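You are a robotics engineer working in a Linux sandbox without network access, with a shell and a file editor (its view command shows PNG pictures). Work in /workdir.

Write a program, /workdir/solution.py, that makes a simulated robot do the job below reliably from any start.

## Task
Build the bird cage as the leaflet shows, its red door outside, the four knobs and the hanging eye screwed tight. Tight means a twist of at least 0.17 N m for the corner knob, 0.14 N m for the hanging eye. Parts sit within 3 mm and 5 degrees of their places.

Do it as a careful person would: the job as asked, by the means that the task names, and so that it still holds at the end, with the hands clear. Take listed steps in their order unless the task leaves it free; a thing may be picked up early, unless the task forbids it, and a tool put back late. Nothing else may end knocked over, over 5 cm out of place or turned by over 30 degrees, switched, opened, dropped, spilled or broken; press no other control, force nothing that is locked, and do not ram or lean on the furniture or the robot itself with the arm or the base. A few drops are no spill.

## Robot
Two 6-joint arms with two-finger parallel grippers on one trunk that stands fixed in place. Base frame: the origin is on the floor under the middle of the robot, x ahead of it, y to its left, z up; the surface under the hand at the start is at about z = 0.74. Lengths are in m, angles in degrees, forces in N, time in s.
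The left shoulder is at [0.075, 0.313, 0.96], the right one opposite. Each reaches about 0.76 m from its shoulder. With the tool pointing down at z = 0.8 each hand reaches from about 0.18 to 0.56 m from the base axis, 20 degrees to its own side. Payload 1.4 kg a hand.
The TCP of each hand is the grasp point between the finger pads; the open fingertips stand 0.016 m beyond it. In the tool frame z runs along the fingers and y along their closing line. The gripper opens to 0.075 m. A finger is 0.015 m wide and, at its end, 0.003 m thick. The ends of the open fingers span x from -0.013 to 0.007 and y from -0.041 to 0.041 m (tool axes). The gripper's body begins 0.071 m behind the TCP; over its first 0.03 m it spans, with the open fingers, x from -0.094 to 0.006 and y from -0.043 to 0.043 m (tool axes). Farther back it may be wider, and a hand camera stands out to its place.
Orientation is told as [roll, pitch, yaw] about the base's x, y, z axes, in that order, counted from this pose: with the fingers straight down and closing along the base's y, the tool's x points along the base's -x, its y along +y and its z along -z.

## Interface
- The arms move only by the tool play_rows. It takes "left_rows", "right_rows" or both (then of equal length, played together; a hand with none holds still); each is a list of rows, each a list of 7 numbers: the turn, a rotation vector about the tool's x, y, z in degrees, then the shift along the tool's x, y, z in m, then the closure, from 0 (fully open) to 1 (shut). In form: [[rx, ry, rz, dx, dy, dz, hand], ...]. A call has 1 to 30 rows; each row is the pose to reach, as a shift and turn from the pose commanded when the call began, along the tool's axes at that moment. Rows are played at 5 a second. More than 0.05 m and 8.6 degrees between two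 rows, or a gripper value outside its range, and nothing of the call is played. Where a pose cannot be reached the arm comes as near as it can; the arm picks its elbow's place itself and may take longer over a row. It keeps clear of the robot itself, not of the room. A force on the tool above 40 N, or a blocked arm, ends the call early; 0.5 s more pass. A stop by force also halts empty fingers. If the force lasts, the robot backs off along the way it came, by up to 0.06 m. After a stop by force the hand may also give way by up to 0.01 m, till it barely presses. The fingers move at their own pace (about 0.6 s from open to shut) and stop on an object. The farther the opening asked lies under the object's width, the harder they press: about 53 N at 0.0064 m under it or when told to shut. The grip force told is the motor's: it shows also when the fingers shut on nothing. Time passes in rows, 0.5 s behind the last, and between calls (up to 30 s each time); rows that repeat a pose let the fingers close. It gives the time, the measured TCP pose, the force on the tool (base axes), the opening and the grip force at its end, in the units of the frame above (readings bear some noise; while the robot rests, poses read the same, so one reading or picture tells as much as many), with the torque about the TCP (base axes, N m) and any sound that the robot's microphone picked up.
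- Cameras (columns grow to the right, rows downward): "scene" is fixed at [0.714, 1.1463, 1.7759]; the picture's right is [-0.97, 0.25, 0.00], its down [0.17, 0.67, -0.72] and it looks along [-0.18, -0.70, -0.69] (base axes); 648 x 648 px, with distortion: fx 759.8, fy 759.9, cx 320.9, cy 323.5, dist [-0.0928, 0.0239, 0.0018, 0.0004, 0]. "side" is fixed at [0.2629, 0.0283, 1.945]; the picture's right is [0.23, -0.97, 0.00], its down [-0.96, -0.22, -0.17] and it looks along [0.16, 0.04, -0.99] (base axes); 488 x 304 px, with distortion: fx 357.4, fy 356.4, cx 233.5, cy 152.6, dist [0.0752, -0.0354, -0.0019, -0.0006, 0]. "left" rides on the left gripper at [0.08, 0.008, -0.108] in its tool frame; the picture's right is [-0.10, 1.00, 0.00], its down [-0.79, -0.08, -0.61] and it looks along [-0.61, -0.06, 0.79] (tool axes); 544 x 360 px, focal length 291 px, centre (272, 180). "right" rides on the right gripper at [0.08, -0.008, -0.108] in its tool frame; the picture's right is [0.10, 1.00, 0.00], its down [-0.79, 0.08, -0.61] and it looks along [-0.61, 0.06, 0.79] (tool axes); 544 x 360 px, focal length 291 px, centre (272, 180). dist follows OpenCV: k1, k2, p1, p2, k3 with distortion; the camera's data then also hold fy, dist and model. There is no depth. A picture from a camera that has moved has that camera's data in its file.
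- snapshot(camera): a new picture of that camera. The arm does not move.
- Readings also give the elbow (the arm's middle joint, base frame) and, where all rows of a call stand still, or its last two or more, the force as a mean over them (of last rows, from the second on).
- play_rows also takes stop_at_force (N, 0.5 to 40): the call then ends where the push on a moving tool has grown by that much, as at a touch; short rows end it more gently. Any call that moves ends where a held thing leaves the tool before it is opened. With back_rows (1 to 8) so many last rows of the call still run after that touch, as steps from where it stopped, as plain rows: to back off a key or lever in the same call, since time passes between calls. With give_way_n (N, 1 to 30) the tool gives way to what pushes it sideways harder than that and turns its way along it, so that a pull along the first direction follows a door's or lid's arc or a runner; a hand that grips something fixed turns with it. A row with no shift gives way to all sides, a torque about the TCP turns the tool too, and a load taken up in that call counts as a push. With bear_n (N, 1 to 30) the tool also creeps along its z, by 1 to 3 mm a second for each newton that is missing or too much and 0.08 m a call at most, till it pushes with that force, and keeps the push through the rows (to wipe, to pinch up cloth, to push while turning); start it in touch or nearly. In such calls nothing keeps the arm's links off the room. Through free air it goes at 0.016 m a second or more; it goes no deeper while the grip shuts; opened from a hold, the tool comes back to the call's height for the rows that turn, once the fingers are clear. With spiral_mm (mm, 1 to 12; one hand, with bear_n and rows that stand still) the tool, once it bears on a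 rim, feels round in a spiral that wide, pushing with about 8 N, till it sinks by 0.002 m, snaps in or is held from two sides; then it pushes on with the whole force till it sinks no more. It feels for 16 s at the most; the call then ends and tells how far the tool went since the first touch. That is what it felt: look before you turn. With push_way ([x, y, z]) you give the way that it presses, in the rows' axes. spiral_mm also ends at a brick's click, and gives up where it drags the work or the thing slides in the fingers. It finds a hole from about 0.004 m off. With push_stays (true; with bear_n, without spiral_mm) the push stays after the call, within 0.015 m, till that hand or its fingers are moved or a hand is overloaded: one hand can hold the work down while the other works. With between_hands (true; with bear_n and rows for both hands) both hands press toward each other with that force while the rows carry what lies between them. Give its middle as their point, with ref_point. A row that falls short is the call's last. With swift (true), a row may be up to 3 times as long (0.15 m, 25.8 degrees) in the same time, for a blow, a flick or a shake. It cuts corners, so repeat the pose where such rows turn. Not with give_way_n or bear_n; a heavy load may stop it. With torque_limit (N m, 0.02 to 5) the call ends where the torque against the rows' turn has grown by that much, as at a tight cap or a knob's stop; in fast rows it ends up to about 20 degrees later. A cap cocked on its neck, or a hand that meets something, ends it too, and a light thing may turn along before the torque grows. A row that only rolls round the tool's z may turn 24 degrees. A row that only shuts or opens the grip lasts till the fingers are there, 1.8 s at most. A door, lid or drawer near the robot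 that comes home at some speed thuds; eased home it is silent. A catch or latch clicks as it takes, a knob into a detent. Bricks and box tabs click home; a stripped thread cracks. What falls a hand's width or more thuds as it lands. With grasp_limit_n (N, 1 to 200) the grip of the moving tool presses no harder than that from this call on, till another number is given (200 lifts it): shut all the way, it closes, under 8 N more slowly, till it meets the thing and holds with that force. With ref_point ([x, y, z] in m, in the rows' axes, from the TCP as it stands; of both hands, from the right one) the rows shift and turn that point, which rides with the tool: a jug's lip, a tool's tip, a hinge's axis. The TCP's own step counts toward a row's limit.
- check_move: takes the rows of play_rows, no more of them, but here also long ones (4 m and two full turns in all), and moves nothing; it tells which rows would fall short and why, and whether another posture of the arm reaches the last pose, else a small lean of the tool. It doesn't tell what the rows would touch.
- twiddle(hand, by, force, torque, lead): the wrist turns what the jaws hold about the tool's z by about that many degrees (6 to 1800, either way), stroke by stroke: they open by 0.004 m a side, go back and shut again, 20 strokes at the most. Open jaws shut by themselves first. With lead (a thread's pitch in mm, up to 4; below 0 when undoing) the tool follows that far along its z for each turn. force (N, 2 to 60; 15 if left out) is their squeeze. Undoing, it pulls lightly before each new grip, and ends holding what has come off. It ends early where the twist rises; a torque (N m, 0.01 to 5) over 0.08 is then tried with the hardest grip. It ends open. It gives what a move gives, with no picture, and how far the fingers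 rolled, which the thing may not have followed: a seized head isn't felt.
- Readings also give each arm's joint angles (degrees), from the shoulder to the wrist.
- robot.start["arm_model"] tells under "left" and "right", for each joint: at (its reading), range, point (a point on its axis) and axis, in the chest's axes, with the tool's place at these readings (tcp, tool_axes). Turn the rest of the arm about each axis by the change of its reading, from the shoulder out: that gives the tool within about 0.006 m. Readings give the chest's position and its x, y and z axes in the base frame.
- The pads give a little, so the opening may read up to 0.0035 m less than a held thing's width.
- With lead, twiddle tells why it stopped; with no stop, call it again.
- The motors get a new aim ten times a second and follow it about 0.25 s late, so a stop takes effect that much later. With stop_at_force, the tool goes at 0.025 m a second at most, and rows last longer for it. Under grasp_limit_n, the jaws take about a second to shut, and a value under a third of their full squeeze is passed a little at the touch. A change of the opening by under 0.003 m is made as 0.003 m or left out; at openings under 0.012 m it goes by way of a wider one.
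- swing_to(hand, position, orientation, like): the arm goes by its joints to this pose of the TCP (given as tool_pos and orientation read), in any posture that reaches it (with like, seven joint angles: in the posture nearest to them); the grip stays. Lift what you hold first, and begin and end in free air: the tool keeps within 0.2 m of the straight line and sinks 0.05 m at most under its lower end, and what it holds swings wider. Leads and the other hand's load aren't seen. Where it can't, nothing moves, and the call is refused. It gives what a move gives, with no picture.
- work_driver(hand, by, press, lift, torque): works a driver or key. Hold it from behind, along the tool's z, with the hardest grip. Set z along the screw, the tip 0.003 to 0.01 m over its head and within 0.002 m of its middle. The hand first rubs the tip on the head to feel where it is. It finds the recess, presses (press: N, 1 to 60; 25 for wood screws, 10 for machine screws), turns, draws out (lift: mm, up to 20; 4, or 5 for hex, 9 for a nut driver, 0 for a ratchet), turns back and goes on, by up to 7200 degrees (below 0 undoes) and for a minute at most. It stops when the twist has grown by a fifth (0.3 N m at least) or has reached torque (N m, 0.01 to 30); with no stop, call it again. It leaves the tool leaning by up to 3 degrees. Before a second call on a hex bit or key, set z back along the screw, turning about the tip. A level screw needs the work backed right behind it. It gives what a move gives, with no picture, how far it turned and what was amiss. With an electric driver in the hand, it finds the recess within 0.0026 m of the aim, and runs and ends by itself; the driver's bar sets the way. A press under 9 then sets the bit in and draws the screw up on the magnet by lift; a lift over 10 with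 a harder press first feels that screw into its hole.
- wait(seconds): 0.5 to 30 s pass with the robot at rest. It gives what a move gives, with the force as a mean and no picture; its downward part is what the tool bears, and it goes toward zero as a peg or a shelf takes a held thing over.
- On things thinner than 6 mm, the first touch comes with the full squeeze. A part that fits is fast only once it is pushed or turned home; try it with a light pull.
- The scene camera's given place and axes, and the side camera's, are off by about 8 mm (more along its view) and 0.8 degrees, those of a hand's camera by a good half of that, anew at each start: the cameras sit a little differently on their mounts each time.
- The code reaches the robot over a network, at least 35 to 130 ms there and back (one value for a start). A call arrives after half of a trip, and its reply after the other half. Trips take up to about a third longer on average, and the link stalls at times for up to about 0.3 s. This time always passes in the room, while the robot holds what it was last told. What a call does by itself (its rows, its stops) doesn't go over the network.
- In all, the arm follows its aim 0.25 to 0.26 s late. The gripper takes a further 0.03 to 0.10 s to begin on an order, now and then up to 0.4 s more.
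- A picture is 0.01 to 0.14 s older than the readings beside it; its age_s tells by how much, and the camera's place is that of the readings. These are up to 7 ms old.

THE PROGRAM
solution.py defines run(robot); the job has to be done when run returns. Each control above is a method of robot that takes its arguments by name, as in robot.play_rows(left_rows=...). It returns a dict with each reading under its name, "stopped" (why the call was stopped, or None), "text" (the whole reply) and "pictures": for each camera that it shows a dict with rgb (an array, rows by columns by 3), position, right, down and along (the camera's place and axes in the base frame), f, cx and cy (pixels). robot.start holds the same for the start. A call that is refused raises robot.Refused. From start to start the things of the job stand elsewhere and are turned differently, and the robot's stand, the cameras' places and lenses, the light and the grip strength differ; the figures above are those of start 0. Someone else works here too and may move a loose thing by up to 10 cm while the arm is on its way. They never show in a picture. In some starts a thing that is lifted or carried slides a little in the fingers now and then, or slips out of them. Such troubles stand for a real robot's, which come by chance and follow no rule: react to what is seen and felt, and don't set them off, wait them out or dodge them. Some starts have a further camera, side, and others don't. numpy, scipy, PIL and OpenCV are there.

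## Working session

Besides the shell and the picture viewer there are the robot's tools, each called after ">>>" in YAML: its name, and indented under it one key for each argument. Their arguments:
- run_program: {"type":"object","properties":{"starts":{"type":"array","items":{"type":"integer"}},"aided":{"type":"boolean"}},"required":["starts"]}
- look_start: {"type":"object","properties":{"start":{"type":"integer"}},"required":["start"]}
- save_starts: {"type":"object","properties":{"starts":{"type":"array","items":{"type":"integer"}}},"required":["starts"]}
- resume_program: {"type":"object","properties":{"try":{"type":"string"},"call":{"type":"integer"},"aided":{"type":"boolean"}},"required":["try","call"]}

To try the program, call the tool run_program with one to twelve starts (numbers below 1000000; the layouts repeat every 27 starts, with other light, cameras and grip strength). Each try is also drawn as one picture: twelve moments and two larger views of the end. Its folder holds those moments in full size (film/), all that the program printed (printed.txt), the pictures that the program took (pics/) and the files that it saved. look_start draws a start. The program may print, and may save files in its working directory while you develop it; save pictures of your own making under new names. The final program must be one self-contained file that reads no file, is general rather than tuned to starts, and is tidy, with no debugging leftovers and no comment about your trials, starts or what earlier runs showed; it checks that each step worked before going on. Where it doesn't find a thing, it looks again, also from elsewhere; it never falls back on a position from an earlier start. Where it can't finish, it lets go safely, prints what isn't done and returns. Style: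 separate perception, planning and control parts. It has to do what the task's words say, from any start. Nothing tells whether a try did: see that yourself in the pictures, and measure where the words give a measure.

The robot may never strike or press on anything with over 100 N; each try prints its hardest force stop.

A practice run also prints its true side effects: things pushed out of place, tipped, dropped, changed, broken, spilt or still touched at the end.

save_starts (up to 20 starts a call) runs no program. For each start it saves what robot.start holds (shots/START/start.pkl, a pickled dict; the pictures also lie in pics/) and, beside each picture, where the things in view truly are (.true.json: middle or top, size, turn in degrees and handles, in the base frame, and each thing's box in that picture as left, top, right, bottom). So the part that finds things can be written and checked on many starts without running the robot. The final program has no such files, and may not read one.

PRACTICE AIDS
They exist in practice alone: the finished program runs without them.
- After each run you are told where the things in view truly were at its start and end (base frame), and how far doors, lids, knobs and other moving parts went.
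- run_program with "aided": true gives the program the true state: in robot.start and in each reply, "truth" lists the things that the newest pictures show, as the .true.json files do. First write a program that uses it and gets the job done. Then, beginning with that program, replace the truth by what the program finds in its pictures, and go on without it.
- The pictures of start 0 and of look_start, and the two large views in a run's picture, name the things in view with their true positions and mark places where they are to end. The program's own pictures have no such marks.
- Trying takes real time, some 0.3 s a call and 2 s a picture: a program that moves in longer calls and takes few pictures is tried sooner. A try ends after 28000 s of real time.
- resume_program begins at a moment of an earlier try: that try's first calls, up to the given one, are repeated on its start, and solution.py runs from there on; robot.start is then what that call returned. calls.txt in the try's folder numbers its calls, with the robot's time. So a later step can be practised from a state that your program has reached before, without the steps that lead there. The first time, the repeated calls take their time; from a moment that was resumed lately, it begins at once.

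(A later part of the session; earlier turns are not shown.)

```bash
cd /workdir; cat src/e_kit.py
```

```text
# ---------------------------------------------------------------------------- geometry: the kit

PAIR = (-1, 1)
QUADRANTS = tuple(itertools.product(PAIR, PAIR))


def base_shape():
    shape = Shape().box((-115, 115), (-85, 85), (2.5, 15), WOOD, bevel=2.5).box((-105, 105), (-75, 75), (0, 2.5), WOOD, edges=False)
    for k in PAIR:
        shape.box((-89.7, 89.7), (60 * k, 80.2 * k), (15, 23.4), WOOD, bevel=1.5)
        shape.box((89.7 * k, 110 * k), (-59.7, 59.7), (15, 23.4), WOOD, bevel=1.5)
    for k, j in QUADRANTS:
        shape.tube((100 * k, 70 * j, 15), (100 * k, 70 * j, 196), 2.1, BRASS, rims=False)
    return shape


def tray_shape():
    shape = Shape().box((-85.8, 85.8), (-55.8, 55.8), (0, 4.5), GREEN)
    for k in PAIR:
        shape.box((-89, 89), (55.8 * k, 59 * k), (0, 16.4), GREEN).box((85.8 * k, 89 * k), (-55.8, 55.8), (0, 16.4), GREEN)
        shape.tube((28 * k, 22 * k, 4.5), (28 * k, 22 * k, 26), 9.7, GREEN, 6.6)
        shape.tube((60 * k, -31 * k, 4.5), (60 * k, -31 * k, 11.1), 20.1, GREEN, 16.9)
    return shape


def cup_shape():
    return Shape().tube((0, 0, 0), (0, 0, 30), 16, YELLOW, 13.7).tube((0, 0, 0), (0, 0, 2), 13.7, YELLOW, edges=False)


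def perch_shape():
    return Shape().tube((0, 0, 0), (0, 0, 73), 5, CANE).tube((-30, 0, 73), (30, 0, 73), 6, CANE)


def post_shape():
    shape = Shape().box((-6.5, 6.5), (-6.5, 6.5), (0, 160), DARK)
    for k, j in QUADRANTS:
        shape.box((3.3 * k, 10 * k), (3.3 * j, 10 * j), (0, 160), DARK, bevel=1.5)
    return shape


def bar_places(count):
    return (np.arange(count) - (count - 1) / 2) * 12.06


def panel_shape(half, bars, gateway=0.0):
    shape, inner = Shape(), half - 8.3
    for k in PAIR:
        shape.box((inner * k, half * k), (-3, 3), (0, 151.4), WOOD)
    for z in ((0, 11.3), (74.5, 79.7), (138, 151.4)):
        shape.box((-inner, inner), (-3, 3), z, WOOD)
    for x in bar_places(bars):
        shape.tube((x, 0, 79.7 if abs(x) < gateway else 11.3), (x, 0, 138), 1.3, CANE, rims=False, edges=False)
    return shape


def doorway_shape():
    shape = panel_shape(93, 13, 30).box((-27.2, 27.2), (-11.3, -3), (1, 11.2), WOOD)
    for k in PAIR:
        shape.box((22.3 * k, 30.7 * k), (-3, 3), (11.3, 74.5), WOOD)
        shape.box((27.2 * k, 32 * k), (-8.9, -3), (1, 61), WOOD).box((22 * k, 32 * k), (-11.3, -8.9), (1, 61), WOOD)
    return shape


def door_shape():
    shape = Shape().box((-19, 19), (-2.1, 2.1), (0, 8.2), RED).box((-19, 19), (-2.1, 2.1), (50, 66), RED)
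    for k in PAIR:
        shape.box((19 * k, 26 * k), (-2.1, 2.1), (0, 66), RED)
    for x in (-9.5, 0, 9.5):
        shape.tube((x, 0, 8.2), (x, 0, 50), 1.3, CANE, rims=False)
    return shape.box((-6.8, 6.8), (-22, -2.1), (52, 65), RED)


def roof_shape():
    shape = Shape().box((-51.3, 51.3), (-7.5, 7.5), (36.6, 53), WOOD).tube((0, 0, 53), (0, 0, 63), 2.1, BRASS, rims=False)
    for k in PAIR:
        shape.box((-115, 115), (58 * k, 85 * k), (0, 7.3), WOOD).box((88 * k, 115 * k), (-58, 58), (0, 7.3), WOOD)
        for share in np.linspace(-1, 1, 13):
            shape.tube((81 * share, 60 * k, 7), (48 * share, 6 * k, 38), 1.4, CANE, rims=False, edges=False)
        for share in np.linspace(-1, 1, 8):
            shape.tube((90 * k, 48 * share, 7), (50 * k, 5 * share, 38), 1.4, CANE, rims=False, edges=False)
    for k, j in QUADRANTS:
        shape.tube((100 * k, 70 * j, 7.3), (100 * k, 70 * j, 7.35), 3.1, HOLE)
    return shape


def knob_shape():
    shape = Shape().tube((0, 0, 0), (0, 0, 15.2), 12, DARK).tube((0, 0, 15.2), (0, 0, 17.7), 9, DARK, edges=False)
    return shape.tube((0, 0, 17.7), (0, 0, 24), 4.5, DARK, edges=False).ball((0, 0, 24.5), 5.6, DARK)


def eye_shape():
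    shape = Shape().tube((0, 0, 0), (0, 0, 9.5), 10, BRASS).tube((0, 0, 9.5), (0, 0, 12.5), 6.5, BRASS, edges=False)
    angles = np.arange(17) * math.pi / 8
    ring = np.stack([14.3 * np.sin(angles), 0 * angles, 28.3 + 14.3 * np.cos(angles)], 1)
    for a, b in zip(ring, ring[1:]):
        shape.tube(a, b, 2.1, BRASS, rims=False)
    return shape


def rack_shape():
    """The rack, seen from the long panel's slot."""
    shape = Shape().box((-290.6, 30), (-110.3, 185.8), (0, 8), PINE)
    for (x, half), (k, j) in itertools.product(((0, 93), (-60, 93), (-120, 63), (-180, 63)), QUADRANTS):
        shape.box((x + 3.7 * j, x + 10.5 * j), ((half - 9.5) * k, (half + 2) * k), (8, 48), PINE)
    for x in (-120, -200):
        shape.tube((x, 148, 8), (x, 148, 24.3), 12.2, PINE, 6.4)
    for y in (85, 28.3, -28.3, -85):
        shape.tube((-250, y, 8), (-250, y, 48), 2, BRASS, edges=False)
    for k, j in QUADRANTS:
        shape.box((2.9 * j - 20, 9.7 * j - 20), (146.2 + 16.5 * k, 146.2 + 28 * k), (8, 32), PINE)
    return shape


def table_shape():
    return Shape().box((-350, 350), (-600, 600), (-25, 0), TABLE)


def leaflet_shape():
    return Shape().box((0, 306), (-211, 211), (-1, 0), PAPER, rot_y(-60 * DEG))


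def pinch(centre, across, width, cost=0.0, force=53, gaps=(30, 12), flat=True, depths=(0, 5, 10)):
    """A place to hold a part (mm): where the pads meet it, their closing line, the gaps to come in with, how far beyond the TCP."""
    return np.array(centre, float) * MM, unit(across), width * MM, cost, force, np.array(gaps) * MM, flat, np.array(depths) * MM


def around(count):
    return [(math.cos(a), math.sin(a), 0) for a in np.arange(count) * math.pi / count]


def panel_pinches(half, bars):
    rails = [pinch((x, 0, 144), EY, 6, abs(x) / 60, gaps=(24, 14)) for x in np.linspace(12 - half, half - 12, 7)]
    stiles = [pinch(((half - 5) * k, 0, z), EY, 6, 1.5, gaps=(24, 14)) for k in PAIR for z in (130, 77)]
    stiles += [pinch(((half - 4.2) * k, 0, z), EX, 8.3, 8.0, gaps=(8,), depths=(5, 10, 15.5)) for k in PAIR for z in (50, 110)]
    span = 3 if bars % 2 else 4
    return rails + stiles + [pinch((0, 0, z), EX, 12.06 * (span - 1) + 2.6, 2.0, 30, (5,), False) for z in (122, 104)]


class Grasp:
    """The tool's pose in a part's frame, with the pinch that it makes."""

    def __init__(self, tool, hold, opening, cost):
        self.tool, self.opening, self.cost = tool, min(opening, FULL_OPENING), cost
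        self.centre, self.across, self.width, _, self.force, _, self.flat, *_ = self.hold = hold

    def fills(self, opening):
        """Whether the part is between fingers that are shut to this opening."""
        return max(self.width - 0.0045, self.width / 4) < opening < self.width + 0.003


Hold = collections.namedtuple("Hold", "hand grasp")


class Kind:
    """A sort of part: its shape, its symmetry, the ways it can lie and be held, the strokes to screw it by, the leans it rights."""

    def __init__(self, shape, folds=1, ups=(EZ,), stands=0, pinches=(), swings=(), leans=()):
        self.shape, self.pinches, self.swings, self.leans = shape.done(), pinches, swings, leans
        self.twins = [pose(R=rot_z(2 * math.pi * k / folds)) for k in range(folds)]
        self.middle = (shape.lo + shape.hi) / 2
        self.radius = np.linalg.norm(shape.hi - shape.lo) / 2
        self.points, self.normals, self.materials, self.area = shape.skin(1500, np.random.default_rng(0))
        self.rests = [self.resting(align(up, EZ)) for up in ups]
        self.stands = self.rests[:stands]

    def resting(self, R):
        """The pose in which the part, turned by R, lies on the plane z = 0 with its middle over the origin."""
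        return pose(-(R @ self.middle) * (1, 1, 0) - (self.points @ R[2]).min() * EZ, R)

    def balls(self):
        return self.shape.cover(min(0.015, self.radius / 2.5))

    def grasps(self):
        """Every pinch from every side from which the hand gets at it without touching the part."""
        hand, found = Kinematics("left"), []
        for hold in self.pinches:
            centre, across, width, cost, _, gaps, _, depths = hold
            palm = hand.balls[hand.link == 6]
            balls = np.vstack([hand.fingers(width + gaps[-1]), hand.fingers(width + 0.004), palm + (0, 0, 0, 0.004),
                               palm * (1, -1, 1, 1) + (0, 0, 0, 0.004)])
            for angle, flip, depth in itertools.product(np.arange(24) * 15 * DEG, PAIR, depths):
                tool = pose(centre, align(EY, across * flip) @ rot_y(angle)) @ pose(-depth * EZ)
                if (self.shape.distance(apply(tool, balls[:, :3])) > balls[:, 3]).all():
                    found += [Grasp(tool, hold, width + slack, cost + 30 * abs(depth - 0.003) + 25 * (gaps[0] - slack))
                              for slack in gaps]
        return found

    def nearest_twin(self, T, other):
        """Of the poses that look the same as T, the one that is turned least from another."""
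        return max((T @ twin for twin in self.twins), key=lambda U: np.trace(U[:3, :3].T @ other[:3, :3]))


LEANS = (0, 12, 20, 20, 26)
KINDS = {
    "table": Kind(table_shape()),
    "leaflet": Kind(leaflet_shape()),
    "rack": Kind(rack_shape()),
    "base": Kind(base_shape(), 2, stands=1, pinches=[
        pinch((100 * k, 70 * j, z), across, 4.2, flat=False, gaps=(26,), depths=(2,))
        for k, j in QUADRANTS for z in (70, 110, 150) for across in around(8)]),
    "tray": Kind(tray_shape(), 2, stands=1, pinches=[
        pinch((28 * k, 22 * k, 19), across, 19.4, flat=False, gaps=(22,), depths=(0, 4, 7))
        for k in PAIR for across in around(12)]),
    "cup": Kind(cup_shape(), 24, (EZ, EX), 1, [pinch((0, 0, 21), across, 32, 0, 18, (26, 12), False)
                                                   for across in around(12)]),
    "perch": Kind(perch_shape(), 2, (EZ, EY), pinches=[
        pinch((0, 0, 73), EY, 12, gaps=(24, 12)), pinch((0, 0, 73), EX, 60, 0.3, gaps=(15,))] + [
        pinch((0, 0, 52), across, 10, 0.6, flat=False, gaps=(24, 12)) for across in around(6)]),
    "post": Kind(post_shape(), 4, (EZ, EX), pinches=[
        pinch((0, 0, z), across, width, cost + (width > 20), flat=width == 20, gaps=(24, 13))
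        for z, cost in ((80, 0.4), (105, 0), (125, 0.1), (145, 1.5)) for across, width in zip(around(4), (20, 28.3) * 2)]),
    "short": Kind(panel_shape(63, 8), 2, (EZ, EY), pinches=panel_pinches(63, 8)),
    "long": Kind(panel_shape(93, 13), 2, (EZ, EY), pinches=panel_pinches(93, 13)),
    "doorway": Kind(doorway_shape(), 1, (EZ, -EY, (0, 1, -0.09)), pinches=panel_pinches(93, 13)),
    "door": Kind(door_shape(), 1, ((0, 0.934, 0.358), -EY, (0.72, 0.7, 0), (-0.72, 0.7, 0), (0, 0.05, -1)), 1, [
        pinch((0, -14, 59), EX, 14, gaps=(22, 12))] + [pinch((0, 0, z), EX, 52, 0.4, 35, (20, 12)) for z in (14, 33, 56)] + [
        pinch((x, 0, z), EY, 4, 0.8, gaps=(20,)) for x, z in ((0, 5), (-21, 33), (21, 33), (-18, 58), (18, 58))],
        leans=(0, 0, 15, 25, 35)),
    "roof": Kind(roof_shape(), 2, stands=1, pinches=[pinch((x, 0, 47), EY, 15, abs(x) / 60, gaps=(20,)) for x in (-24, 0, 24)] + [
        pinch((0, 0, 60.5), across, 4.8, 2.0, flat=False, gaps=(20,)) for across in around(6)]),
    "knob": Kind(knob_shape(), 24, (EZ, EX, (1, 0, -0.59)), 2, [
        pinch((0, 0, 9), across, 23.6, flat=False, gaps=(22, 13, 7), depths=(7, 10.5)) for across in around(12)], range(30, 151, 10), LEANS),
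    "eye": Kind(eye_shape(), 2, (EZ, (0, 1, -0.2)), 2, [
        pinch((0, 0, 28.3), EY, 4.2, gaps=(42, 22), depths=(0,)),
        pinch((0, 0, 28.3), EX, 32.8, 1.5, flat=False, gaps=(22, 12), depths=(0, 5))] + [
        pinch((0, 0, 5), across, 20, 0.3, flat=False, gaps=(22, 13, 7), depths=(7, 10.5)) for across in around(12)], (90,), LEANS),
}


def slot(x, y, z, yaw=0):
    return flat_pose(x * MM, y * MM, yaw * DEG, z * MM)


# Where the rack keeps its parts.
SLOTS = {"long": slot(0, 0, 8, -90), "doorway": slot(-60, 0, 8, -90), "short 1": slot(-180, 0, 8, -90), "short 2": slot(-120, 0, 8, -90),
         "perch 1": slot(-200, 148, 8, -90), "perch 2": slot(-120, 148, 8, -90), "post 1": slot(-250, -85, 8),
         "post 2": slot(-250, -28.3, 8), "post 3": slot(-250, 28.3, 8), "post 4": slot(-250, 85, 8)}
TABLE_FROM_RACK = slot(5, -265, 0)
SHELF = [slot(-150, 0, 51, yaw) @ pose(R=rot_x(-90 * DEG)) @ pose(-0.075 * EZ) for yaw in (0, 180)]
FULL_RACK = Kind(functools.reduce(lambda shape, name: shape.include(KINDS[name.split()[0]].shape, SLOTS[name]), SLOTS, rack_shape()))
# Where the parts belong: in the base's frame, with the doorway on its -y side; the door in the doorway's frame.
SEATS = {"tray": [slot(0, 0, 15)], "cup": [slot(60 * k, -31 * k, 19) for k in PAIR],
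         "perch": [slot(28 * k, 22 * k, 19, 90) for k in PAIR], "post": [slot(100 * k, 70 * j, 15) for k, j in QUADRANTS],
         "short": [slot(100 * k, 0, 23, 90) for k in PAIR], "long": [slot(0, 70, 23)], "doorway": [slot(0, -69.5, 23)],
         "door": [slot(0, -5.9, 11.2)], "roof": [slot(0, 0, 175)], "eye": [slot(0, 0, 228)],
         "knob": [slot(100 * k, 70 * j, 182.3) for k, j in QUADRANTS]}
# A part's way into its seat: the heights above it where its guide and its thread begin, the side that it comes from, and how far
# over its guide it is clear of the cage.
HEADROOM = 0.03
Way = collections.namedtuple("Way", "mouth thread aside headroom", defaults=(0.0, np.zeros(3), HEADROOM))
WAYS = {"tray": Way(0.0084), "cup": Way(0.0071), "perch": Way(0.022), "post": Way(0.181), "door": Way(0.0498, aside=-0.015 * EY),
        "roof": Way(0.021), "knob": Way(0.0137, 0.0065), "eye": Way(0.010, 0.006),
        **dict.fromkeys(("short", "long", "doorway"), Way(0.152, headroom=0.045))}
TWISTS, SCREW_GRIPS, PITCH = {"knob": 0.17, "eye": 0.14}, {"knob": 28, "eye": 22}, 0.001
CAGE, CAGE_YAW = Shape().box((-115, 115), (-85, 85), (0, 215), WOOD).done(), -110 * DEG
# The table's block with the walls behind it, in the table's frame; the robot's stand; all that may stand on the table.
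SURROUNDS = (Shape().box((-350, 350), (-600, 600), (-700, -25), TABLE).box((350, 450), (-900, 900), (-700, 900), TABLE)
             .box((-900, 450), (-700, -600), (-700, 900), TABLE).done())
STAND = (Shape().box((-130, 170), (-460, 460), (0, 870), BLACK).tube((-50, 0, 0), (-50, 0, 1900), 50, BLACK)
         .tube((60, 300, 0), (60, 300, 895), 58, BLACK).tube((60, -300, 0), (60, -300, 895), 58, BLACK).done())
UNSEEN = Shape().box((240, 1000), (-900, 900), (0, 945), TABLE).box((700, 1000), (-900, 900), (0, 1030), TABLE).done()
```

```bash
cd /workdir; cat src/h_plan.py
```

```text
# ---------------------------------------------------------------------------- planning

SWEEP = np.array([0.45, 0.45, 0.35, 0.25, 0.2, 0.12])  # how far the hand goes per radian of each joint
MARGIN, STANDOFF, FAR = 0.014, 0.05, 0.05
LINK_ROOM = np.array([0, 0.028, 0.028, 0.018, 0, 0, 0.01])  # what the robot wants kept free round each link of the other arm
NO_LOAD, BULKY = np.zeros((0, 4)), 100  # a load is a list of balls


class Trouble(Exception):
    """A step did not go as it should."""


class NoWay(Trouble):
    """No chain of holds takes a thing to its place."""


class Barred(Trouble):
    """The robot would not follow a path that brought it too near to itself."""


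FAULTS = (Trouble, ValueError, IndexError)  # the last two come from computations that find no answer


def other(hand):
    return HANDS[hand == "left"]


def travel(a, b):
    return np.linalg.norm((a - b) * SWEEP, axis=-1)


def carried(kind, T):
    """The balls that enclose a part at the pose T."""
    return np.column_stack([apply(T, kind.balls[:, :3]), kind.balls[:, 3]])


def lowest(poses, balls):
    """How far down balls reach that ride on each of some poses."""
    return functools.reduce(np.minimum, (poses[..., 2, :] @ (*ball[:3], 1) - ball[3] for ball in balls))


def backed(tool, distance):
    return tool @ pose(-distance * EZ)


def astray(T, planned, distance, angle):
    move = gap(T, planned)
    return np.linalg.norm(move[:3]) > distance or np.linalg.norm(move[3:]) > angle


def line(start, end, count):
    """Poses that go evenly from one to another."""
    return np.array([nudge(start, gap(end, start) * share) for share in np.linspace(0, 1, count)])


def slid(kind, T, point, shift):
    """The pose that a part on the table slides to from T when one of its points is taken along by a shift."""
    for step in [shift / 6] * 6:
        x, y, _ = point - apply(T, kind.middle)
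        T = shifted(turned(T, rot_z((x * step[1] - y * step[0]) / (x * x + y * y + 0.3 * kind.radius ** 2)), point), step)
        point = point + step
    return T


class Space:
    """The solids, and the balls of an arm, that something has to keep clear of."""

    def __init__(self, placed, centres=np.zeros((0, 3)), radii=np.zeros(0)):
        self.placed, self.centres, self.radii, self.tried = placed, centres, radii, {}
        corners = np.array([apply(T, (s.lo + s.hi + CORNERS * (s.hi - s.lo)) / 2) for s, T in placed]).reshape(-1, 8, 3)
        self.lo, self.hi, self.into = corners.min(1), corners.max(1), [inv(T) for _, T in placed]

    def gaps(self, centres, radii, far=FAR):
        """For each row of balls the least gap, as far as it is under the given distance."""
        points, radii = centres.reshape(-1, 3), np.tile(radii, len(centres))
        least, reach = np.full(len(points), far), radii[:, None] + far
        lo, hi = points - reach, points + reach
        for i in np.flatnonzero(((self.lo < hi.max(0)) & (self.hi > lo.min(0))).all(1)):
            near = np.flatnonzero(((lo < self.hi[i]) & (hi > self.lo[i])).all(1))
            if len(near):
                least[near] = np.minimum(least[near], self.placed[i][0].distance(apply(self.into[i], points[near])) - radii[near])
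        if len(self.centres):
            near = np.flatnonzero(((lo < self.centres.max(0) + 0.05) & (hi > self.centres.min(0) - 0.05)).all(1))
            least[near] = np.minimum(least[near], (cdist(points[near], self.centres) - self.radii).min(1) - radii[near])
        return least.reshape(len(centres), -1).min(1)

    def clearance(self, arm, q, opening, load=NO_LOAD, far=FAR, own=True):
        """For rows of joint angles, how far an arm and its load are from the rest and from each other."""
        centres, radii = arm.body(q, opening, load)
        links, hand = np.flatnonzero(arm.link < 3), np.r_[len(arm.link) - 9, len(radii) - len(load):len(radii):5]
        apart = np.linalg.norm(centres[:, links, None] - centres[:, None, hand], axis=3) - radii[links, None] - radii[hand]
        return np.minimum(self.gaps(centres, radii, far), apart.min((1, 2)) if own else far)


# A place for a part, how far above and beside it the part is free, and the pose that it topples into from there.
Site = collections.namedtuple("Site", "pose lift kind aside rest", defaults=(0.0, None))


class Planner:
    """Finds free paths, and chains of holds that take a part from where it is to where it should be."""

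    def __init__(self, world):
        self.world, self.rng, self.surveyed, self.reserved = world, np.random.default_rng(2), False, []
        self.tried = collections.defaultdict(list)

    def space(self, without=(), arm=None, poses=None):
        """All that is known but some things, and with one of the arms, as it stands or at given joint angles."""
        holders = (self.world.room, self.world.tools.get(arm))
        placed = [(thing.kind.shape, thing.pose()) for thing in self.world.solids()
                  if thing.line()[-1].parent in holders and not any(one in without for one in thing.line())]
        placed.append((STAND, np.eye(4)))
        if self.world.things["table"].known:
            placed.append((SURROUNDS, self.world.things["table"].pose()))
        if not self.surveyed:
            placed.append((UNSEEN, np.eye(4)))
        if arm is None:
            return Space(placed)
        tool = self.world.tools[arm]
        centres, radii = tool.arm.body(tool.joints() if poses is None else poses, tool.opening)
        radii = 1.15 * radii + np.pad(LINK_ROOM[tool.arm.link], (0, len(radii) - len(tool.arm.link)))
        return Space(placed, centres.reshape(-1, 3), np.tile(radii, len(centres)))

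    def load(self, hand):
        thing = self.world.held(hand)
        return carried(thing.kind, thing.local) if thing else NO_LOAD

    def effort(self, hand, q):
        """A cost that grows toward the joints' limits and is infinite beyond them."""
        room = joint_room(q - self.world.tools[hand].errors[0]) / DEG
        stretch = np.maximum(q[..., 1] - 25 * DEG, 0) / (50 * DEG)
        return np.where(room > 3, 1.5 * np.exp(-(np.maximum(room, 3) - 3) / 5) + stretch, np.inf)

    def path(self, hand, goal):
        """Joint angles between which the arm can go straight to get to the goal, or None."""
        tool, space, load = self.world.tools[hand], self.space(arm=other(hand)), self.load(hand)
        ends = np.array([tool.joints(), goal])
        tight = space.clearance(tool.arm, ends, tool.opening, load)
        margin = wanted = MARGIN + (0.012 if len(load) > BULKY else 0)

        def free_share(a, b):
            q = np.linspace(a, b, int(travel(a, b) / 0.012) + 2)
            need = np.minimum(wanted, (tight - 0.002 + 0.2 * travel(q[:, None], ends)).min(1))
            for first in range(0, len(q), 8):
                touching = space.clearance(tool.arm, q[first:first + 8], tool.opening, load, wanted + MM) < need[first:first + 8]
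                if touching.any():
                    return 0.8 * max(first + touching.argmax() - 1, 0) / len(q)
            return 1.0

        if free_share(*ends) == 1:
            return ends
        for count, wanted in ((250, margin), (200, 0.7 * margin), (400, 0.5 * margin)):
            way = joined(ends, self.waypoints(hand, ends, count), free_share)
            if way is not None:
                return straightened(way, free_share)
        return None

    def waypoints(self, hand, ends, count):
        """Joint angles to try a path through: above and round its ends, and scattered between them."""
        arm = self.world.tools[hand].arm
        steps = [(0, 0, z) for z in (0.06, 0.13, 0.2, 0.3, 0.03)] + [(-0.05, 0, 0.02), (0, 0.06, 0.02), (0, -0.06, 0.02)]
        near = [shifted(T, step) for step in steps for T in arm.forward(ends)]
        near += [backed(T, distance) for T in arm.forward(ends) for distance in (0.04, 0.09)]
        between = ends[0] + (ends[1] - ends[0]) * self.rng.choice((0, 0.2, 0.4, 0.6, 0.8, 1), (count, 1))
        between += self.rng.uniform(0.1, 1, (count, 1)) * (self.rng.normal(size=(count, 6)) * (15, 12, 14, 16, 14, 18)
                                                           + (0, -20, 0, -14, 0, 0)) * DEG
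        nodes = np.vstack([arm.inverse(np.array(near)), between])
        return nodes[np.isfinite(self.effort(hand, nodes))]

    def site(self, thing, T, least=0.03, aside=0.0):
        """A site at the pose T, with the lift that frees the part from what stands round it."""
        balls, lifts = carried(thing.kind, T), np.arange(least, 0.24, 0.01)
        gaps = self.space([thing]).gaps(balls[:, :3] + aside + lifts[:, None, None] * EZ, balls[:, 3], 0.018)
        return Site(T, lifts[np.argmax(gaps - (0.02 if len(balls) > BULKY else 0.12) * lifts)], "seat", aside)

    def reach(self, hand, grasps, sites):
        """The cost of each grasp at each site, as far as the joints and the table allow it."""
        arm = self.world.tools[hand].arm
        tools = np.array([site.pose for site in sites]) @ np.array([grasp.tool for grasp in grasps])[:, None]
        lifts = np.broadcast_to([site.lift for site in sites], tools.shape[:2])
        balls = np.vstack([arm.balls[arm.link == 6], arm.finger[:2]])
        cost = np.where(lowest(tools, balls) > TABLE_Z, 0.0, np.inf)
        for back, up in ((0, 0), (0, 1), (STANDOFF, 0)):
            open_ = np.isfinite(cost)
            poses = backed(tools[open_], back)
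            poses[:, 2, 3] += up * lifts[open_]
            cost[open_] = np.maximum(cost[open_], self.effort(hand, arm.inverse(poses)))
        return cost

    def access(self, space, hold, site):
        """A cost for the tightness of going to a grasp at a site and lifting from it; infinite where it touches."""
        arm, grasp = self.world.tools[hold.hand].arm, hold.grasp
        tool = site.pose @ grasp.tool
        key = hold.hand, grasp.opening, site.lift, tuple(np.rint(tool[:3] * ((40, 40, 40, 700),)).ravel())
        if key not in space.tried:
            near = space.clearance(arm, arm.inverse(line(tool, backed(tool, STANDOFF), 4)), grasp.opening, far=0.015).min()
            if near > 0.002 and site.lift:
                q = arm.inverse(line(tool, shifted(tool, site.lift * EZ), int(site.lift / 0.025) + 2))
                near = min(near, space.clearance(arm, q, grasp.width, far=0.015).min())
            space.tried[key] = 1.5 * math.exp(-(near - 0.002) / 0.004) if near > 0.002 else math.inf
        return space.tried[key]

    def passing(self, space, giver, taker, site):
        """Whether one hand can take a part from the other at a site."""
        for mover, still in ((taker, giver), (giver, taker)):
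            arm = self.world.tools[still.hand].arm
            centres, radii = arm.body(arm.inverse(site.pose @ still.grasp.tool), still.grasp.width)
            if self.access(Space(space.placed, centres[0], radii * 1.1 + 0.002), mover, site) == math.inf:
                return False
        return True

    def choices(self, grasps, sites):
        """All holds that reach one of the sites, with their costs there."""
        holds, costs = [], []
        for hand in HANDS:
            cost = self.reach(hand, grasps, sites) + np.array([grasp.cost for grasp in grasps])[:, None]
            chosen = np.flatnonzero(np.isfinite(cost).any(1))
            holds += [Hold(hand, grasps[i]) for i in chosen]
            costs.append(cost[chosen])
        return holds, np.vstack(costs)

    def table(self, holds, sites):
        """The cost of each hold at each site."""
        cost = np.empty((len(holds), len(sites)))
        for hand in {hold.hand for hold in holds} if sites else ():
            rows = [i for i, hold in enumerate(holds) if hold.hand == hand]
            cost[rows] = self.reach(hand, [holds[i].grasp for i in rows], sites)
        return cost

    def staleness(self, thing, holds):
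        """A cost for each hold that is like one with which the thing was to be picked up before."""
        return np.array([[sum(2.5 * math.exp(-np.sum(((hold.grasp.tool - old.grasp.tool)[:3] * (1, 1, 1, 30)) ** 2))
                              for old in self.tried[thing] if old.hand == hold.hand)] for hold in holds]).reshape(-1, 1)

    def route(self, thing, goals, liking=0.0, makeshifts=None, most=math.inf):
        """The legs of the cheapest way for a thing to one of the goal sites, each a hold and the site it leads to.

        With makeshifts, a function that makes grasps for a thing as it lies, the way has a single leg."""
        space, start, held = self.space([thing]), self.site(thing, thing.pose()), isinstance(thing.parent, Tool)
        access = functools.cache(lambda hold, k: self.access(space, hold, goals[k] if k >= 0 else start) if k >= 0 or not held else 0)
        firsts, first_costs = ([self.world.hold(thing)], np.zeros((1, 1))) if held else self.choices(
            makeshifts(thing) if makeshifts else thing.kind.grasps, [start])
        first_costs += self.staleness(thing, firsts)
        totals, best = first_costs + self.table(firsts, goals) + liking, (most, None)
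        for i, k in zip(*np.unravel_index(np.argsort(totals, axis=None), totals.shape)):
            if totals[i, k] >= best[0] - 0.2 or len(space.tried) > 4000:
                break
            if access(firsts[i], -1) < math.inf and totals[i, k] + access(firsts[i], -1) + access(firsts[i], k) < best[0]:
                best = totals[i, k] + access(firsts[i], -1) + access(firsts[i], k), [(firsts[i], goals[k])]
        if best[0] > 6 and not makeshifts:
            entries = self.usable(firsts, first_costs, lambda hold, k: access(hold, -1))
            best = min(best, self.relay(thing, space, entries, goals, liking, access), key=lambda option: option[0])
        log("route", thing.name, round(best[0], 1), show(best[1]))
        if best[1] is None:
            raise NoWay(f"there is no way to bring the {thing.name} to its place")
        self.tried[thing] += [] if held else [best[1][0][0]]
        return best[1]

    def usable(self, holds, costs, access):
        """A varied choice of the holds that are free at a site, with their costs."""
        found, tries = {}, collections.Counter()
        order = np.argsort(costs + self.rng.uniform(0, 2.5, costs.shape), axis=None)
        for i, k in zip(*np.unravel_index(order[:np.isfinite(costs).sum()], costs.shape)):
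            hold = holds[i]
            if hold not in found and tries[hold.hand] < 500:
                tries[hold.hand] += 1
                if access(hold, k) < math.inf:
                    found[hold] = costs[i, k] + access(hold, k)
                    tries[hold.hand] += 9
        return found

    def relay(self, thing, space, entries, goals, liking, access):
        """The cost and the legs of the cheapest chain of holds from an entry to a goal, changing on the table or between the hands."""
        if not entries:
            return math.inf, None
        kind, rests = thing.kind, self.resting_sites(thing, thing.kind.stands)
        airs, drops = self.air_sites(thing, space) if kind.radius < 0.15 else [], [self.leaning(thing, site) for site in rests]
< truncated lines 279-370 >
... centres = palm[:, :3] @ tools[:, :3, :3].transpose(0, 2, 1) + tools[:, None, :3, 3]
                yield from tools[space.gaps(centres, palm[:, 3], 0.003) > 0.002]

    def rough_grasps(self, thing):
        """Grasps that take a thing as it lies, wherever the pads meet it at two places that face each other."""
        kind, arm, found = thing.kind, self.world.tools["left"].arm, []
        for tool in itertools.islice(self.low_poses(thing, kind.radius / 2, min(2 * kind.radius + 0.01, FULL_OPENING), (0, 0.4)), 7000):
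            tool = inv(thing.pose()) @ tool
            points = apply(inv(tool), kind.points)
            x, y, z = points.T
            swept = (x < 0.006) & (x > 0.88 * z - 0.0175) & (z < 0.014)
            bitten = swept & (z < 0.010)
            if bitten.mean() > 0.15 and np.ptp(y[swept]) - 0.002 < np.ptp(y[bitten]) < FULL_OPENING - 0.009:
                width, middle, slope = np.ptp(y[bitten]), (y[bitten].max() + y[bitten].min()) / 2, abs(thing.pose()[2] @ tool[:, 1])
                spots = [points[bitten & (k * (y - middle) > width / 2 - MM) & (k * kind.normals @ tool[:3, 1] > 0.85)] for k in PAIR]
                tool, askew = tool @ pose(middle * EY), cdist(*(spot[:, ::2] for spot in spots)).min(initial=1) / width
                hold = pinch(apply(tool, 0.006 * EZ) / MM, tool[:3, 1], width / MM, force=30, flat=None)
                grasp = Grasp(tool, hold, width + 0.018, 4 * slope + 60 * abs(x.mean()) + 20 * width + 2 * (1 - bitten.mean()))
                fingers = arm.fingers(grasp.opening)
                if askew < 0.25 and (kind.shape.distance(apply(tool, fingers[:, :3])) > fingers[:, 3] + 0.002).all():
                    found.append(grasp)
        return found or kind.grasps

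    def scoops(self, thing):
        """Grasps that take a flat thing by a raised edge, with one finger under it; the pads then turn it square."""
        kind, opening, found = thing.kind, 0.03, []
        fingers = self.world.tools["left"].arm.fingers(opening)
        for tool in itertools.islice(self.low_poses(thing, 0.8 * kind.radius, opening, (0.78, 1), 1.0, 60), 60000):
            tool = inv(thing.pose()) @ tool
            x, y, z = apply(inv(tool), kind.points).T
            swept = (x < 0.007) & (x > 0.88 * z - 0.0185) & (z < 0.016)
            bitten, askew = swept & (z < 0.008), math.acos(min(abs(tool[1, 1]), 1))
            if askew < 40 * DEG and bitten.sum() > 12 and np.ptp(kind.points[swept, 1]) < 0.005 and np.abs(y[swept]).max() < opening / 2:
                room = (kind.shape.distance(apply(tool, fingers[:, :3])) - fingers[:, 3]).min()
                if room > 0.002:
                    cost = 3 * askew + 2 * math.exp(-room / 0.004) + 20 / bitten.sum()
                    found.append(Grasp(tool, pinch(kind.points[bitten].mean(0) * (1, 0, 1) / MM, EY, 4), opening, cost))
        log("scoops", len(found))
        if not found:
            raise NoWay(f"no finger gets under the {thing.name}")
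        return found

    def shoves(self, thing):
        """Pushes that the shut fingers can give a thing: the tool's first pose, its shift, and the pose that the thing slides to."""
        kind, fingers, table = thing.kind, self.world.tools["left"].arm.fingers(0.0), self.world.things["table"]
        points, space = apply(thing.pose(), kind.points[::3]), self.space([thing, table])
        for tool in self.low_poses(thing, kind.radius + 0.015, 0.0, (0, 1)):
            balls = apply(tool, fingers[:, :3])
            gaps = cdist(balls, points) - fingers[:, 3:]
            i, j = np.unravel_index(gaps.argmin(), gaps.shape)
            toward = unit(points[j] - balls[i])
            if 0.003 < gaps[i, j] < 0.008 and toward[2] > -0.85:
                way, length = rot_z(self.rng.uniform(-0.5, 0.5)) @ unit(toward * (1, 1, 0)), self.rng.uniform(0.02, 0.06)
                end = slid(kind, thing.pose(), points[j], length * way)
                if (space.gaps(carried(kind, end)[None, :, :3], kind.balls[:, 3])[0] > 0
                        and (np.abs(apply(inv(table.pose()) @ end, kind.middle)) < table.kind.shape.hi - 0.05)[:2].all()):
                    yield tool, (length + gaps[i, j] / (toward @ way)) * way, end

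    def shove(self, thing):
        """The hold, the shift and the thing's last pose for the push that leaves it easiest to take, also if it goes less far."""
        options, space, start, kind = list(itertools.islice(self.shoves(thing), 1200)), self.space([thing]), thing.pose(), thing.kind
        costs = np.zeros(len(options))
        for share in (0.65, 1) if options else ():
            sites = [Site(nudge(start, share * gap(end, start)), 0.03, "table") for _, _, end in options]
            odds = sum(np.exp(-self.reach(hand, kind.grasps[::len(kind.grasps) // 300 or 1], sites)).sum(0) for hand in HANDS)
            x, y, _ = np.array([apply(site.pose, kind.middle) for site in sites]).T
            costs += 50 * np.maximum(np.hypot(x - 0.06, np.abs(y) - 0.3), 0.45) - np.log1p(odds)
        for i in np.argsort(costs):
            tool, shift, end = options[i]
            grasp = Grasp(inv(start) @ tool, pinch(kind.middle / MM, EY, 0), 0.0, 0.0)
            stops = [Site(shifted(start, share * shift), 0.03, "table") for share in (0, 0.5, 1)]
            for hold in (Hold(hand, grasp) for hand in HANDS):
                if self.reach(hold.hand, [grasp], stops).max() < 3 and all(self.access(space, hold, stop) < math.inf for stop in stops):
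                    log("shove", len(options), round(odds[i], 1), show([(hold, stops[0])]), shift * 1000, mm(gap(end, start)))
                    return hold, shift, end
        raise NoWay(f"no hand gets behind the {thing.name}")

    def hands_apart(self, holds):
        """For each pair of holds a cost for the nearness of the hands; infinite for the same hand or where they meet."""
        arm = self.world.tools["left"].arm
        shapes = [np.vstack([arm.balls[arm.link == 6], arm.fingers(hold.grasp.opening)[::2]]) for hold in holds]
        centres = np.array([apply(hold.grasp.tool, balls[:, :3]) for hold, balls in zip(holds, shapes)])
        radii, left = shapes[0][:, 3], np.array([hold.hand == "left" for hold in holds])
        cost = np.full((len(holds), len(holds)), np.inf)
        for i in np.flatnonzero(left) if not left.all() else ():
            gaps = (cdist(centres[~left].reshape(-1, 3), centres[i]) - radii).min(1).reshape(-1, len(radii)) - radii
            cost[i, ~left] = cost[~left, i] = np.where(gaps.min(1) > 0.005, 3 * np.exp(-gaps.min(1) / 0.008), np.inf)
        return cost

    def resting_sites(self, thing, rests, count=400):
        """Free places on the table where the thing can be set down in one of some resting poses."""
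        kind, table = thing.kind, self.world.things["table"]
        if not rests:
            return []
        space = Space(self.space([thing, table]).placed + (self.reserved if kind is not KINDS["base"] else []))
        places = self.rng.uniform((0.28, -0.55, -math.pi), (0.64, 0.65, math.pi), (4000, 3))
        poses = np.array([flat_pose(*place) @ rests[self.rng.integers(len(rests))] for place in places])
        balls = kind.balls[self.rng.permutation(len(kind.balls))[:60]]
        centres = balls[:, :3] @ poses[:, :3, :3].transpose(0, 2, 1) + poses[:, None, :3, 3]
        inside = (np.abs(apply(inv(table.pose()), centres)) < table.kind.shape.hi - 0.025)[..., :2].all((1, 2))
        centres[..., 2] = np.maximum(centres[..., 2], TABLE_Z + 0.012)
        poses = poses[inside][space.gaps(centres[inside], balls[:, 3] * 0, 0.031) > 0.03][:count]
        if len(kind.balls) > len(balls) and len(poses):
            poses = poses[space.gaps(np.array([apply(T, kind.balls[:, :3]) for T in poses]), kind.balls[:, 3], 0.016) > 0.015]
        return [Site(T, 0.04, "table") for T in poses]

    def tipped(self, thing, site, lean, height=0.0):
        """A site at which a part is let go leaning some way, just over the table, so that it topples to another site."""
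        points = thing.kind.points
        T = turned(site.pose, rot(lean * rot_z(self.rng.uniform(0, 2 * math.pi)) @ EX), site.pose[:3, 3])
        foot = points[(points @ T[2, :3]).argmin()]
        return site._replace(pose=shifted(T, (*apply(site.pose, foot)[:2], TABLE_Z + height) - apply(T, foot)), rest=site.pose)

    def leaning(self, thing, site):
        """For a part that is to stand at a site, a site with one of the leans that it rights by itself."""
        upright = thing.kind.leans and tilt_of(site.pose) < tilt_of(thing.kind.stands[0]) + 0.1
        return self.tipped(thing, site, self.rng.choice(thing.kind.leans) * DEG) if upright else site

    def in_reach(self, thing, T):
        """Whether a hand gets at a thing at the pose T when the cage stands in its place."""
        site, space = Site(T, 0.04, "table"), Space(self.space([thing, self.world.things["base"]]).placed + self.reserved)
        holds, costs = self.choices(thing.kind.grasps, [site])
        order = np.argsort(costs[:, 0] + self.rng.uniform(0, 2.5, len(holds)))
        return any(self.access(space, holds[i], site) < 1.1 for i in order[:500])

    def air_sites(self, thing, space, count=700):
        """Free places in the air, between the arms, for a handover."""
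        kind, sites = thing.kind, []
        upright = Rotation.from_rotvec(self.rng.normal(size=(count // 2, 3)) * 0.3) * Rotation.from_euler(
            "z", self.rng.uniform(0, 2 * math.pi, count // 2))
        for R in np.concatenate([upright.as_matrix(), Rotation.random(count, self.rng).as_matrix()]):
            middle = self.rng.uniform((0.33, -0.12, 0.88), (0.55, 0.12, 1.15))
            if space.gaps(middle[None, None], np.array([kind.radius]))[0] > 0.03:
                sites.append(Site(pose(middle - R @ kind.middle, R), 0.0, "air"))
        return sites

    def strokes(self, thing, T, yaw=None):
        """The best hold for screwing a part that sits at the pose T, the turn about its axis to begin at, and the turn to make.

        With a yaw, the stroke begins there or half a turn from there, and may be short."""
        space, options, step = self.space([thing]), [], 10 * DEG
        angles = (yaw or 0.0) - np.arange(36) * step
        sites = [Site(T @ pose(R=rot_z(angle)), 0.0, "seat") for angle in angles]
        grasps = [Grasp(shifted(grasp.tool, 0.002 * EZ), grasp.hold, grasp.opening, 0.0) for grasp in thing.kind.grasps
                  if grasp.hold is thing.kind.pinches[0] and grasp.tool[2, 2] < -0.2 and grasp.tool[:3, 1] @ grasp.across > 0
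                  and grasp.opening == grasp.width + grasp.hold[5][0]]
        choices = list(itertools.product(range(36), thing.kind.swings) if yaw is None else itertools.product((0, 18), range(20, 91, 10)))
        for hand in HANDS:
            arm = self.world.tools[hand].arm
            for grasp, costs in zip(grasps, self.reach(hand, grasps, sites)):
                near = np.flatnonzero(costs < 2)
                if len(near):
                    gaps = space.clearance(arm, arm.inverse(np.array([sites[k].pose @ grasp.tool for k in near])), grasp.opening)
                    costs[near] += np.where(gaps > 0.0015, np.exp(-gaps / 0.002), np.inf)
                for first, count in choices:
                    worst = costs[(first + np.arange(count // 10 + 1)) % 36].max()
                    if worst < 2:
                        options.append((worst + 200 / count + grasp.tool[2, 2], Hold(hand, grasp), angles[first], count * DEG))
        if not options:
            raise Trouble(f"no hand can turn the {thing.name}")
        return min(options, key=lambda option: option[0])[1:]

    def views(self, hand, target, distances, space, count=1500, wanted=80):
        """Joint angles, the nearest first, at which a hand's camera has a free sight of a point."""
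        tool, mount = self.world.tools[hand], self.world.cameras[hand].local
        heading, dip, roll, distance = self.rng.uniform((-2.6, 0.15, -1.0, distances[0]), (2.6, 1.5, 1.0, distances[1]), (count, 4)).T
        R = turns(2, heading - math.pi / 2) @ turns(0, -math.pi / 2 - dip) @ turns(2, roll)
        cameras = np.tile(np.eye(4), (count, 1, 1))
        cameras[:, :3, :3], cameras[:, :3, 3] = R @ rot_x(-15 * DEG), target - R[:, :, 2] * distance[:, None]
        q = tool.arm.inverse(cameras @ inv(mount))
        cost = self.effort(hand, q) * 0.3 + np.nan_to_num(travel(q, tool.joints()))
        order, free = np.argsort(cost)[:np.isfinite(cost).sum()], []
        for first in range(0, len(order), 100):
            part = order[first:first + 100]
            free += list(part[space.clearance(tool.arm, q[part], tool.opening, self.load(hand)) > 0.02])
            if len(free) > wanted:
                break
        return q[free], cameras[free]


def soft_least(first, second):
    """For each pair of a row from one table and a row from another, about the least sum of their costs in one column."""
    odds = np.exp(-3 * first).astype(np.float32) @ np.exp(-3 * second).astype(np.float32).T
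    with np.errstate(divide="ignore"):
        return np.maximum(-np.log(odds).astype(float) / 3 + 1, 0)


def joined(ends, samples, free_share):
    """Grows a tree of free legs from each of two ends toward the samples; gives the way by which the trees meet, or None."""
    trees = [[[end]] for end in ends]

    def grow(tree, target):
        branch = min(tree, key=lambda branch: travel(branch[-1], target))
        share = free_share(branch[-1], target)
        if share:
            tree.append(branch + [branch[-1] + share * (target - branch[-1])])
        return share

    for sample, side in itertools.product(samples, (0, 1)):
        if grow(trees[side], sample) and grow(trees[1 - side], trees[side][-1][-1]) == 1:
            return np.array(trees[0][-1] + trees[1][-1][-2::-1])
    return None


def straightened(way, free_share):
    """Cuts the corners of a way where that is free."""
    nodes = np.vstack([np.linspace(a, b, 3, endpoint=False) for a, b in zip(way, way[1:])] + [way[-1:]])
    costs, sound = travel(nodes[:, None], nodes) + 0.04, {(k, k + 1) for k in range(len(nodes))}
    while True:
        chosen = shortest(costs, 0, len(nodes) - 1)
        leg = next((leg for leg in zip(chosen, chosen[1:]) if leg not in sound), None)
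        if leg is None:
            return nodes[chosen]
        if free_share(*nodes[list(leg)]) == 1:
            sound.add(leg)
        else:
            costs[leg] = np.inf


def shortest(costs, start, end):
    """The nodes on the cheapest way through a table of costs, or None."""
    distances, before = csgraph.dijkstra(np.where(np.isfinite(costs), costs, 0), indices=start, return_predecessors=True)
    way = [end]
    while np.isfinite(distances[end]) and way[0] != start:
        way.insert(0, before[way[0]])
    return way if np.isfinite(distances[end]) else None
```

```bash
cd /workdir; sed -n 277,372p src/h_plan.py
```

```text
        kind, rests = thing.kind, self.resting_sites(thing, thing.kind.stands)
        airs, drops = self.air_sites(thing, space) if kind.radius < 0.15 else [], [self.leaning(thing, site) for site in rests]
        lasts, last_costs = self.choices(kind.grasps, goals)
        holds = [*entries, *self.usable(lasts, last_costs + liking, access)]
        for sites in [[site for site in rests if abs(site.pose[2, 2] - rest[2, 2]) < 0.1][:20] for rest in kind.stands] + [airs[::40]]:
            spare = self.choices(kind.grasps, sites)[0] if sites else []
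            holds += [spare[i] for i in self.rng.permutation(len(spare))[:100]]
        holds = list(dict.fromkeys(holds))
        at_drop, at_rest, in_air, at_goal = (self.table(holds, sites) for sites in (drops, rests, airs, goals))
        n, own = len(holds), np.array([hold.grasp.cost for hold in holds])
        costs = np.full((n + 2, n + 2), np.inf)
        costs[n, :n] = [entries.get(hold, np.inf) + 0.01 for hold in holds]
        free = functools.cache(lambda i, k, letting_go: self.access(space, holds[i], (drops if letting_go else rests)[k]) < 1.2)
        by_table = soft_least(at_drop, at_rest) + 3
        by_air = soft_least(in_air, in_air) + self.hands_apart(holds) + (9 if kind.radius < 0.035 else 3.5)
        at_goal += liking + 0.01
        checked = set()
        for _ in range(1500):
            costs[:n, :n], costs[:n, n + 1] = np.minimum(by_table, by_air) + own, at_goal.min(1)
            way, legs = shortest(costs, n, n + 1), []
            if way is None:
                break
            last, k = way[-2], at_goal[way[-2]].argmin()
            if (last, k) not in checked:
                for k in np.argsort(at_goal[last])[:8]:
                    at_goal[last, k] += access(holds[last], k) if (last, k) not in checked and at_goal[last, k] < math.inf else 0
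                    checked.add((last, k))
                continue
            for i, j in zip(way[1:-2], way[2:-1]):
                links, both, sites = ((by_table, at_drop[i] + at_rest[j], drops) if by_table[i, j] < by_air[i, j]
                                      else (by_air, in_air[i] + in_air[j], airs))
                site = next((sites[m] for m in np.argsort(both)[:min(6, np.isfinite(both).sum())] if (
                    free(i, m, True) and free(j, m, False) if sites is drops else self.passing(space, holds[i], holds[j], sites[m]))), None)
                if site is None:
                    links[i, j] = np.inf
                    links[i] += 0.1
                    links[:, j] += 0.1
                    break
                legs.append((holds[i], site))
            else:
                return costs[way[:-1], way[1:]].sum(), legs + [(holds[last], goals[k])]
        return math.inf, None

    def carriage(self, thing, goals):
        """A hold for each hand, and the poses through which the two carry a heavy thing level to one of the goals."""
        space, start, kind, options = self.space([thing]), thing.pose(), thing.kind, []
        for goal, lift in itertools.product(goals, (0.035, 0.055, 0.09, 0.13)):
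            way = np.array([start, *line(shifted(start, lift * EZ), shifted(goal, lift * EZ), 9), goal])
            gaps = space.gaps(np.array([apply(T, kind.balls[:, :3]) for T in way[1:-1]]), kind.balls[:, 3])
            if gaps.min() < 0.004 or any(option[2][-1] is goal and option[3] > MARGIN for option in options):
                continue
            for (a, left, centres), (b, right, others) in itertools.product(*(self.bearers(hand, thing, way) for hand in HANDS)):
                one, two = left.grasp.centre[:2], right.grasp.centre[:2]
                if np.linalg.norm(one - two) > 0.1 and min(cdist(*pair).min() for pair in zip(centres, others)) > 0.12:
                    cost = a + b + 15 * np.linalg.norm(one + two) + 10 * lift + 8 * math.exp(-gaps.min() / 0.006)
                    options.append((cost, (left, right), [start, way[1], way[-2], goal], gaps.min()))
        if not options:
            raise NoWay(f"the hands cannot carry the {thing.name} to its place")
        log("carriage", *min(options, key=lambda option: option[0])[::3])
        return min(options, key=lambda option: option[0])[1:3]

    def bearers(self, hand, thing, way):
        """A few holds for each rod with which a hand can follow the base's way; each with its cost and the arm's balls on the way."""
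        arm, space, found, tries = self.world.tools[hand].arm, self.space([thing]), [], collections.Counter()
        ends = [(Space(space.placed + [(thing.kind.shape, T)]), Site(T, 0.0, "table")) for T in (way[0], way[-1])]
        costs = self.reach(hand, thing.kind.grasps, [Site(T, 0.0, "air") for T in way]).max(1)
        for i in np.argsort(costs + self.rng.uniform(0, 0.5, len(costs)))[:np.isfinite(costs).sum()]:
            hold = Hold(hand, thing.kind.grasps[i])
            rod = tuple(hold.grasp.centre[:2])
            tries[rod] += 1
            if tries[rod] < 60:
                q, cost = arm.inverse(way @ hold.grasp.tool), costs[i] + sum(self.access(near, hold, site) for near, site in ends)
                if cost < math.inf and space.clearance(arm, q, hold.grasp.opening).min() > 0.01:
                    found.append((cost, hold, arm.body(q, hold.grasp.opening)[0][:, :len(arm.balls)]))
                    tries[rod] += 12
        return found

    def low_poses(self, thing, scatter, opening, slopes, least_pitch=0.0, rounds=25):
        """Free poses of a tool that an arm can reach, with its fingers low round a thing and their closing line between two slopes."""
        arm, points, space = self.world.tools["left"].arm, apply(thing.pose(), thing.kind.points), self.space([thing])
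        palm = arm.balls[arm.link == 6]
        for _ in range(rounds):
            pitch, yaw, roll = self.rng.uniform((least_pitch, -math.pi, -math.pi), (1.25, math.pi, math.pi), (40000, 3)).T
            R = turns(2, yaw) @ turns(1, pitch) @ TOOL_DOWN @ turns(2, roll)
            tools = np.tile(np.eye(4), (len(R), 1, 1))
            tools[:, :3, :3], tools[:, :3, 3] = R, points.mean(0) - 0.006 * R[:, :, 2]
            tools = tools[np.digitize(np.abs(R[:, 2, 1]), slopes) == 1]
            tools[:, :2, 3] += self.rng.uniform(-scatter, scatter, (len(tools), 2))
            for balls, floor in ((arm.fingers(opening), points[:, 2].min()), (palm, TABLE_Z)):
                tools[:, 2, 3] += np.maximum(floor + 0.003 - lowest(tools, balls), 0)
            tools = tools[tools[:, 2, 3] < points[:, 2].max() + 0.008]
            tools = tools[np.isfinite([self.effort(hand, tool.arm.inverse(tools)) for hand, tool in self.world.tools.items()]).any(0)]
            if len(tools):
                centres = palm[:, :3] @ tools[:, :3, :3].transpose(0, 2, 1) + tools[:, None, :3, 3]
                yield from tools[space.gaps(centres, palm[:, 3], 0.003) > 0.002]
```

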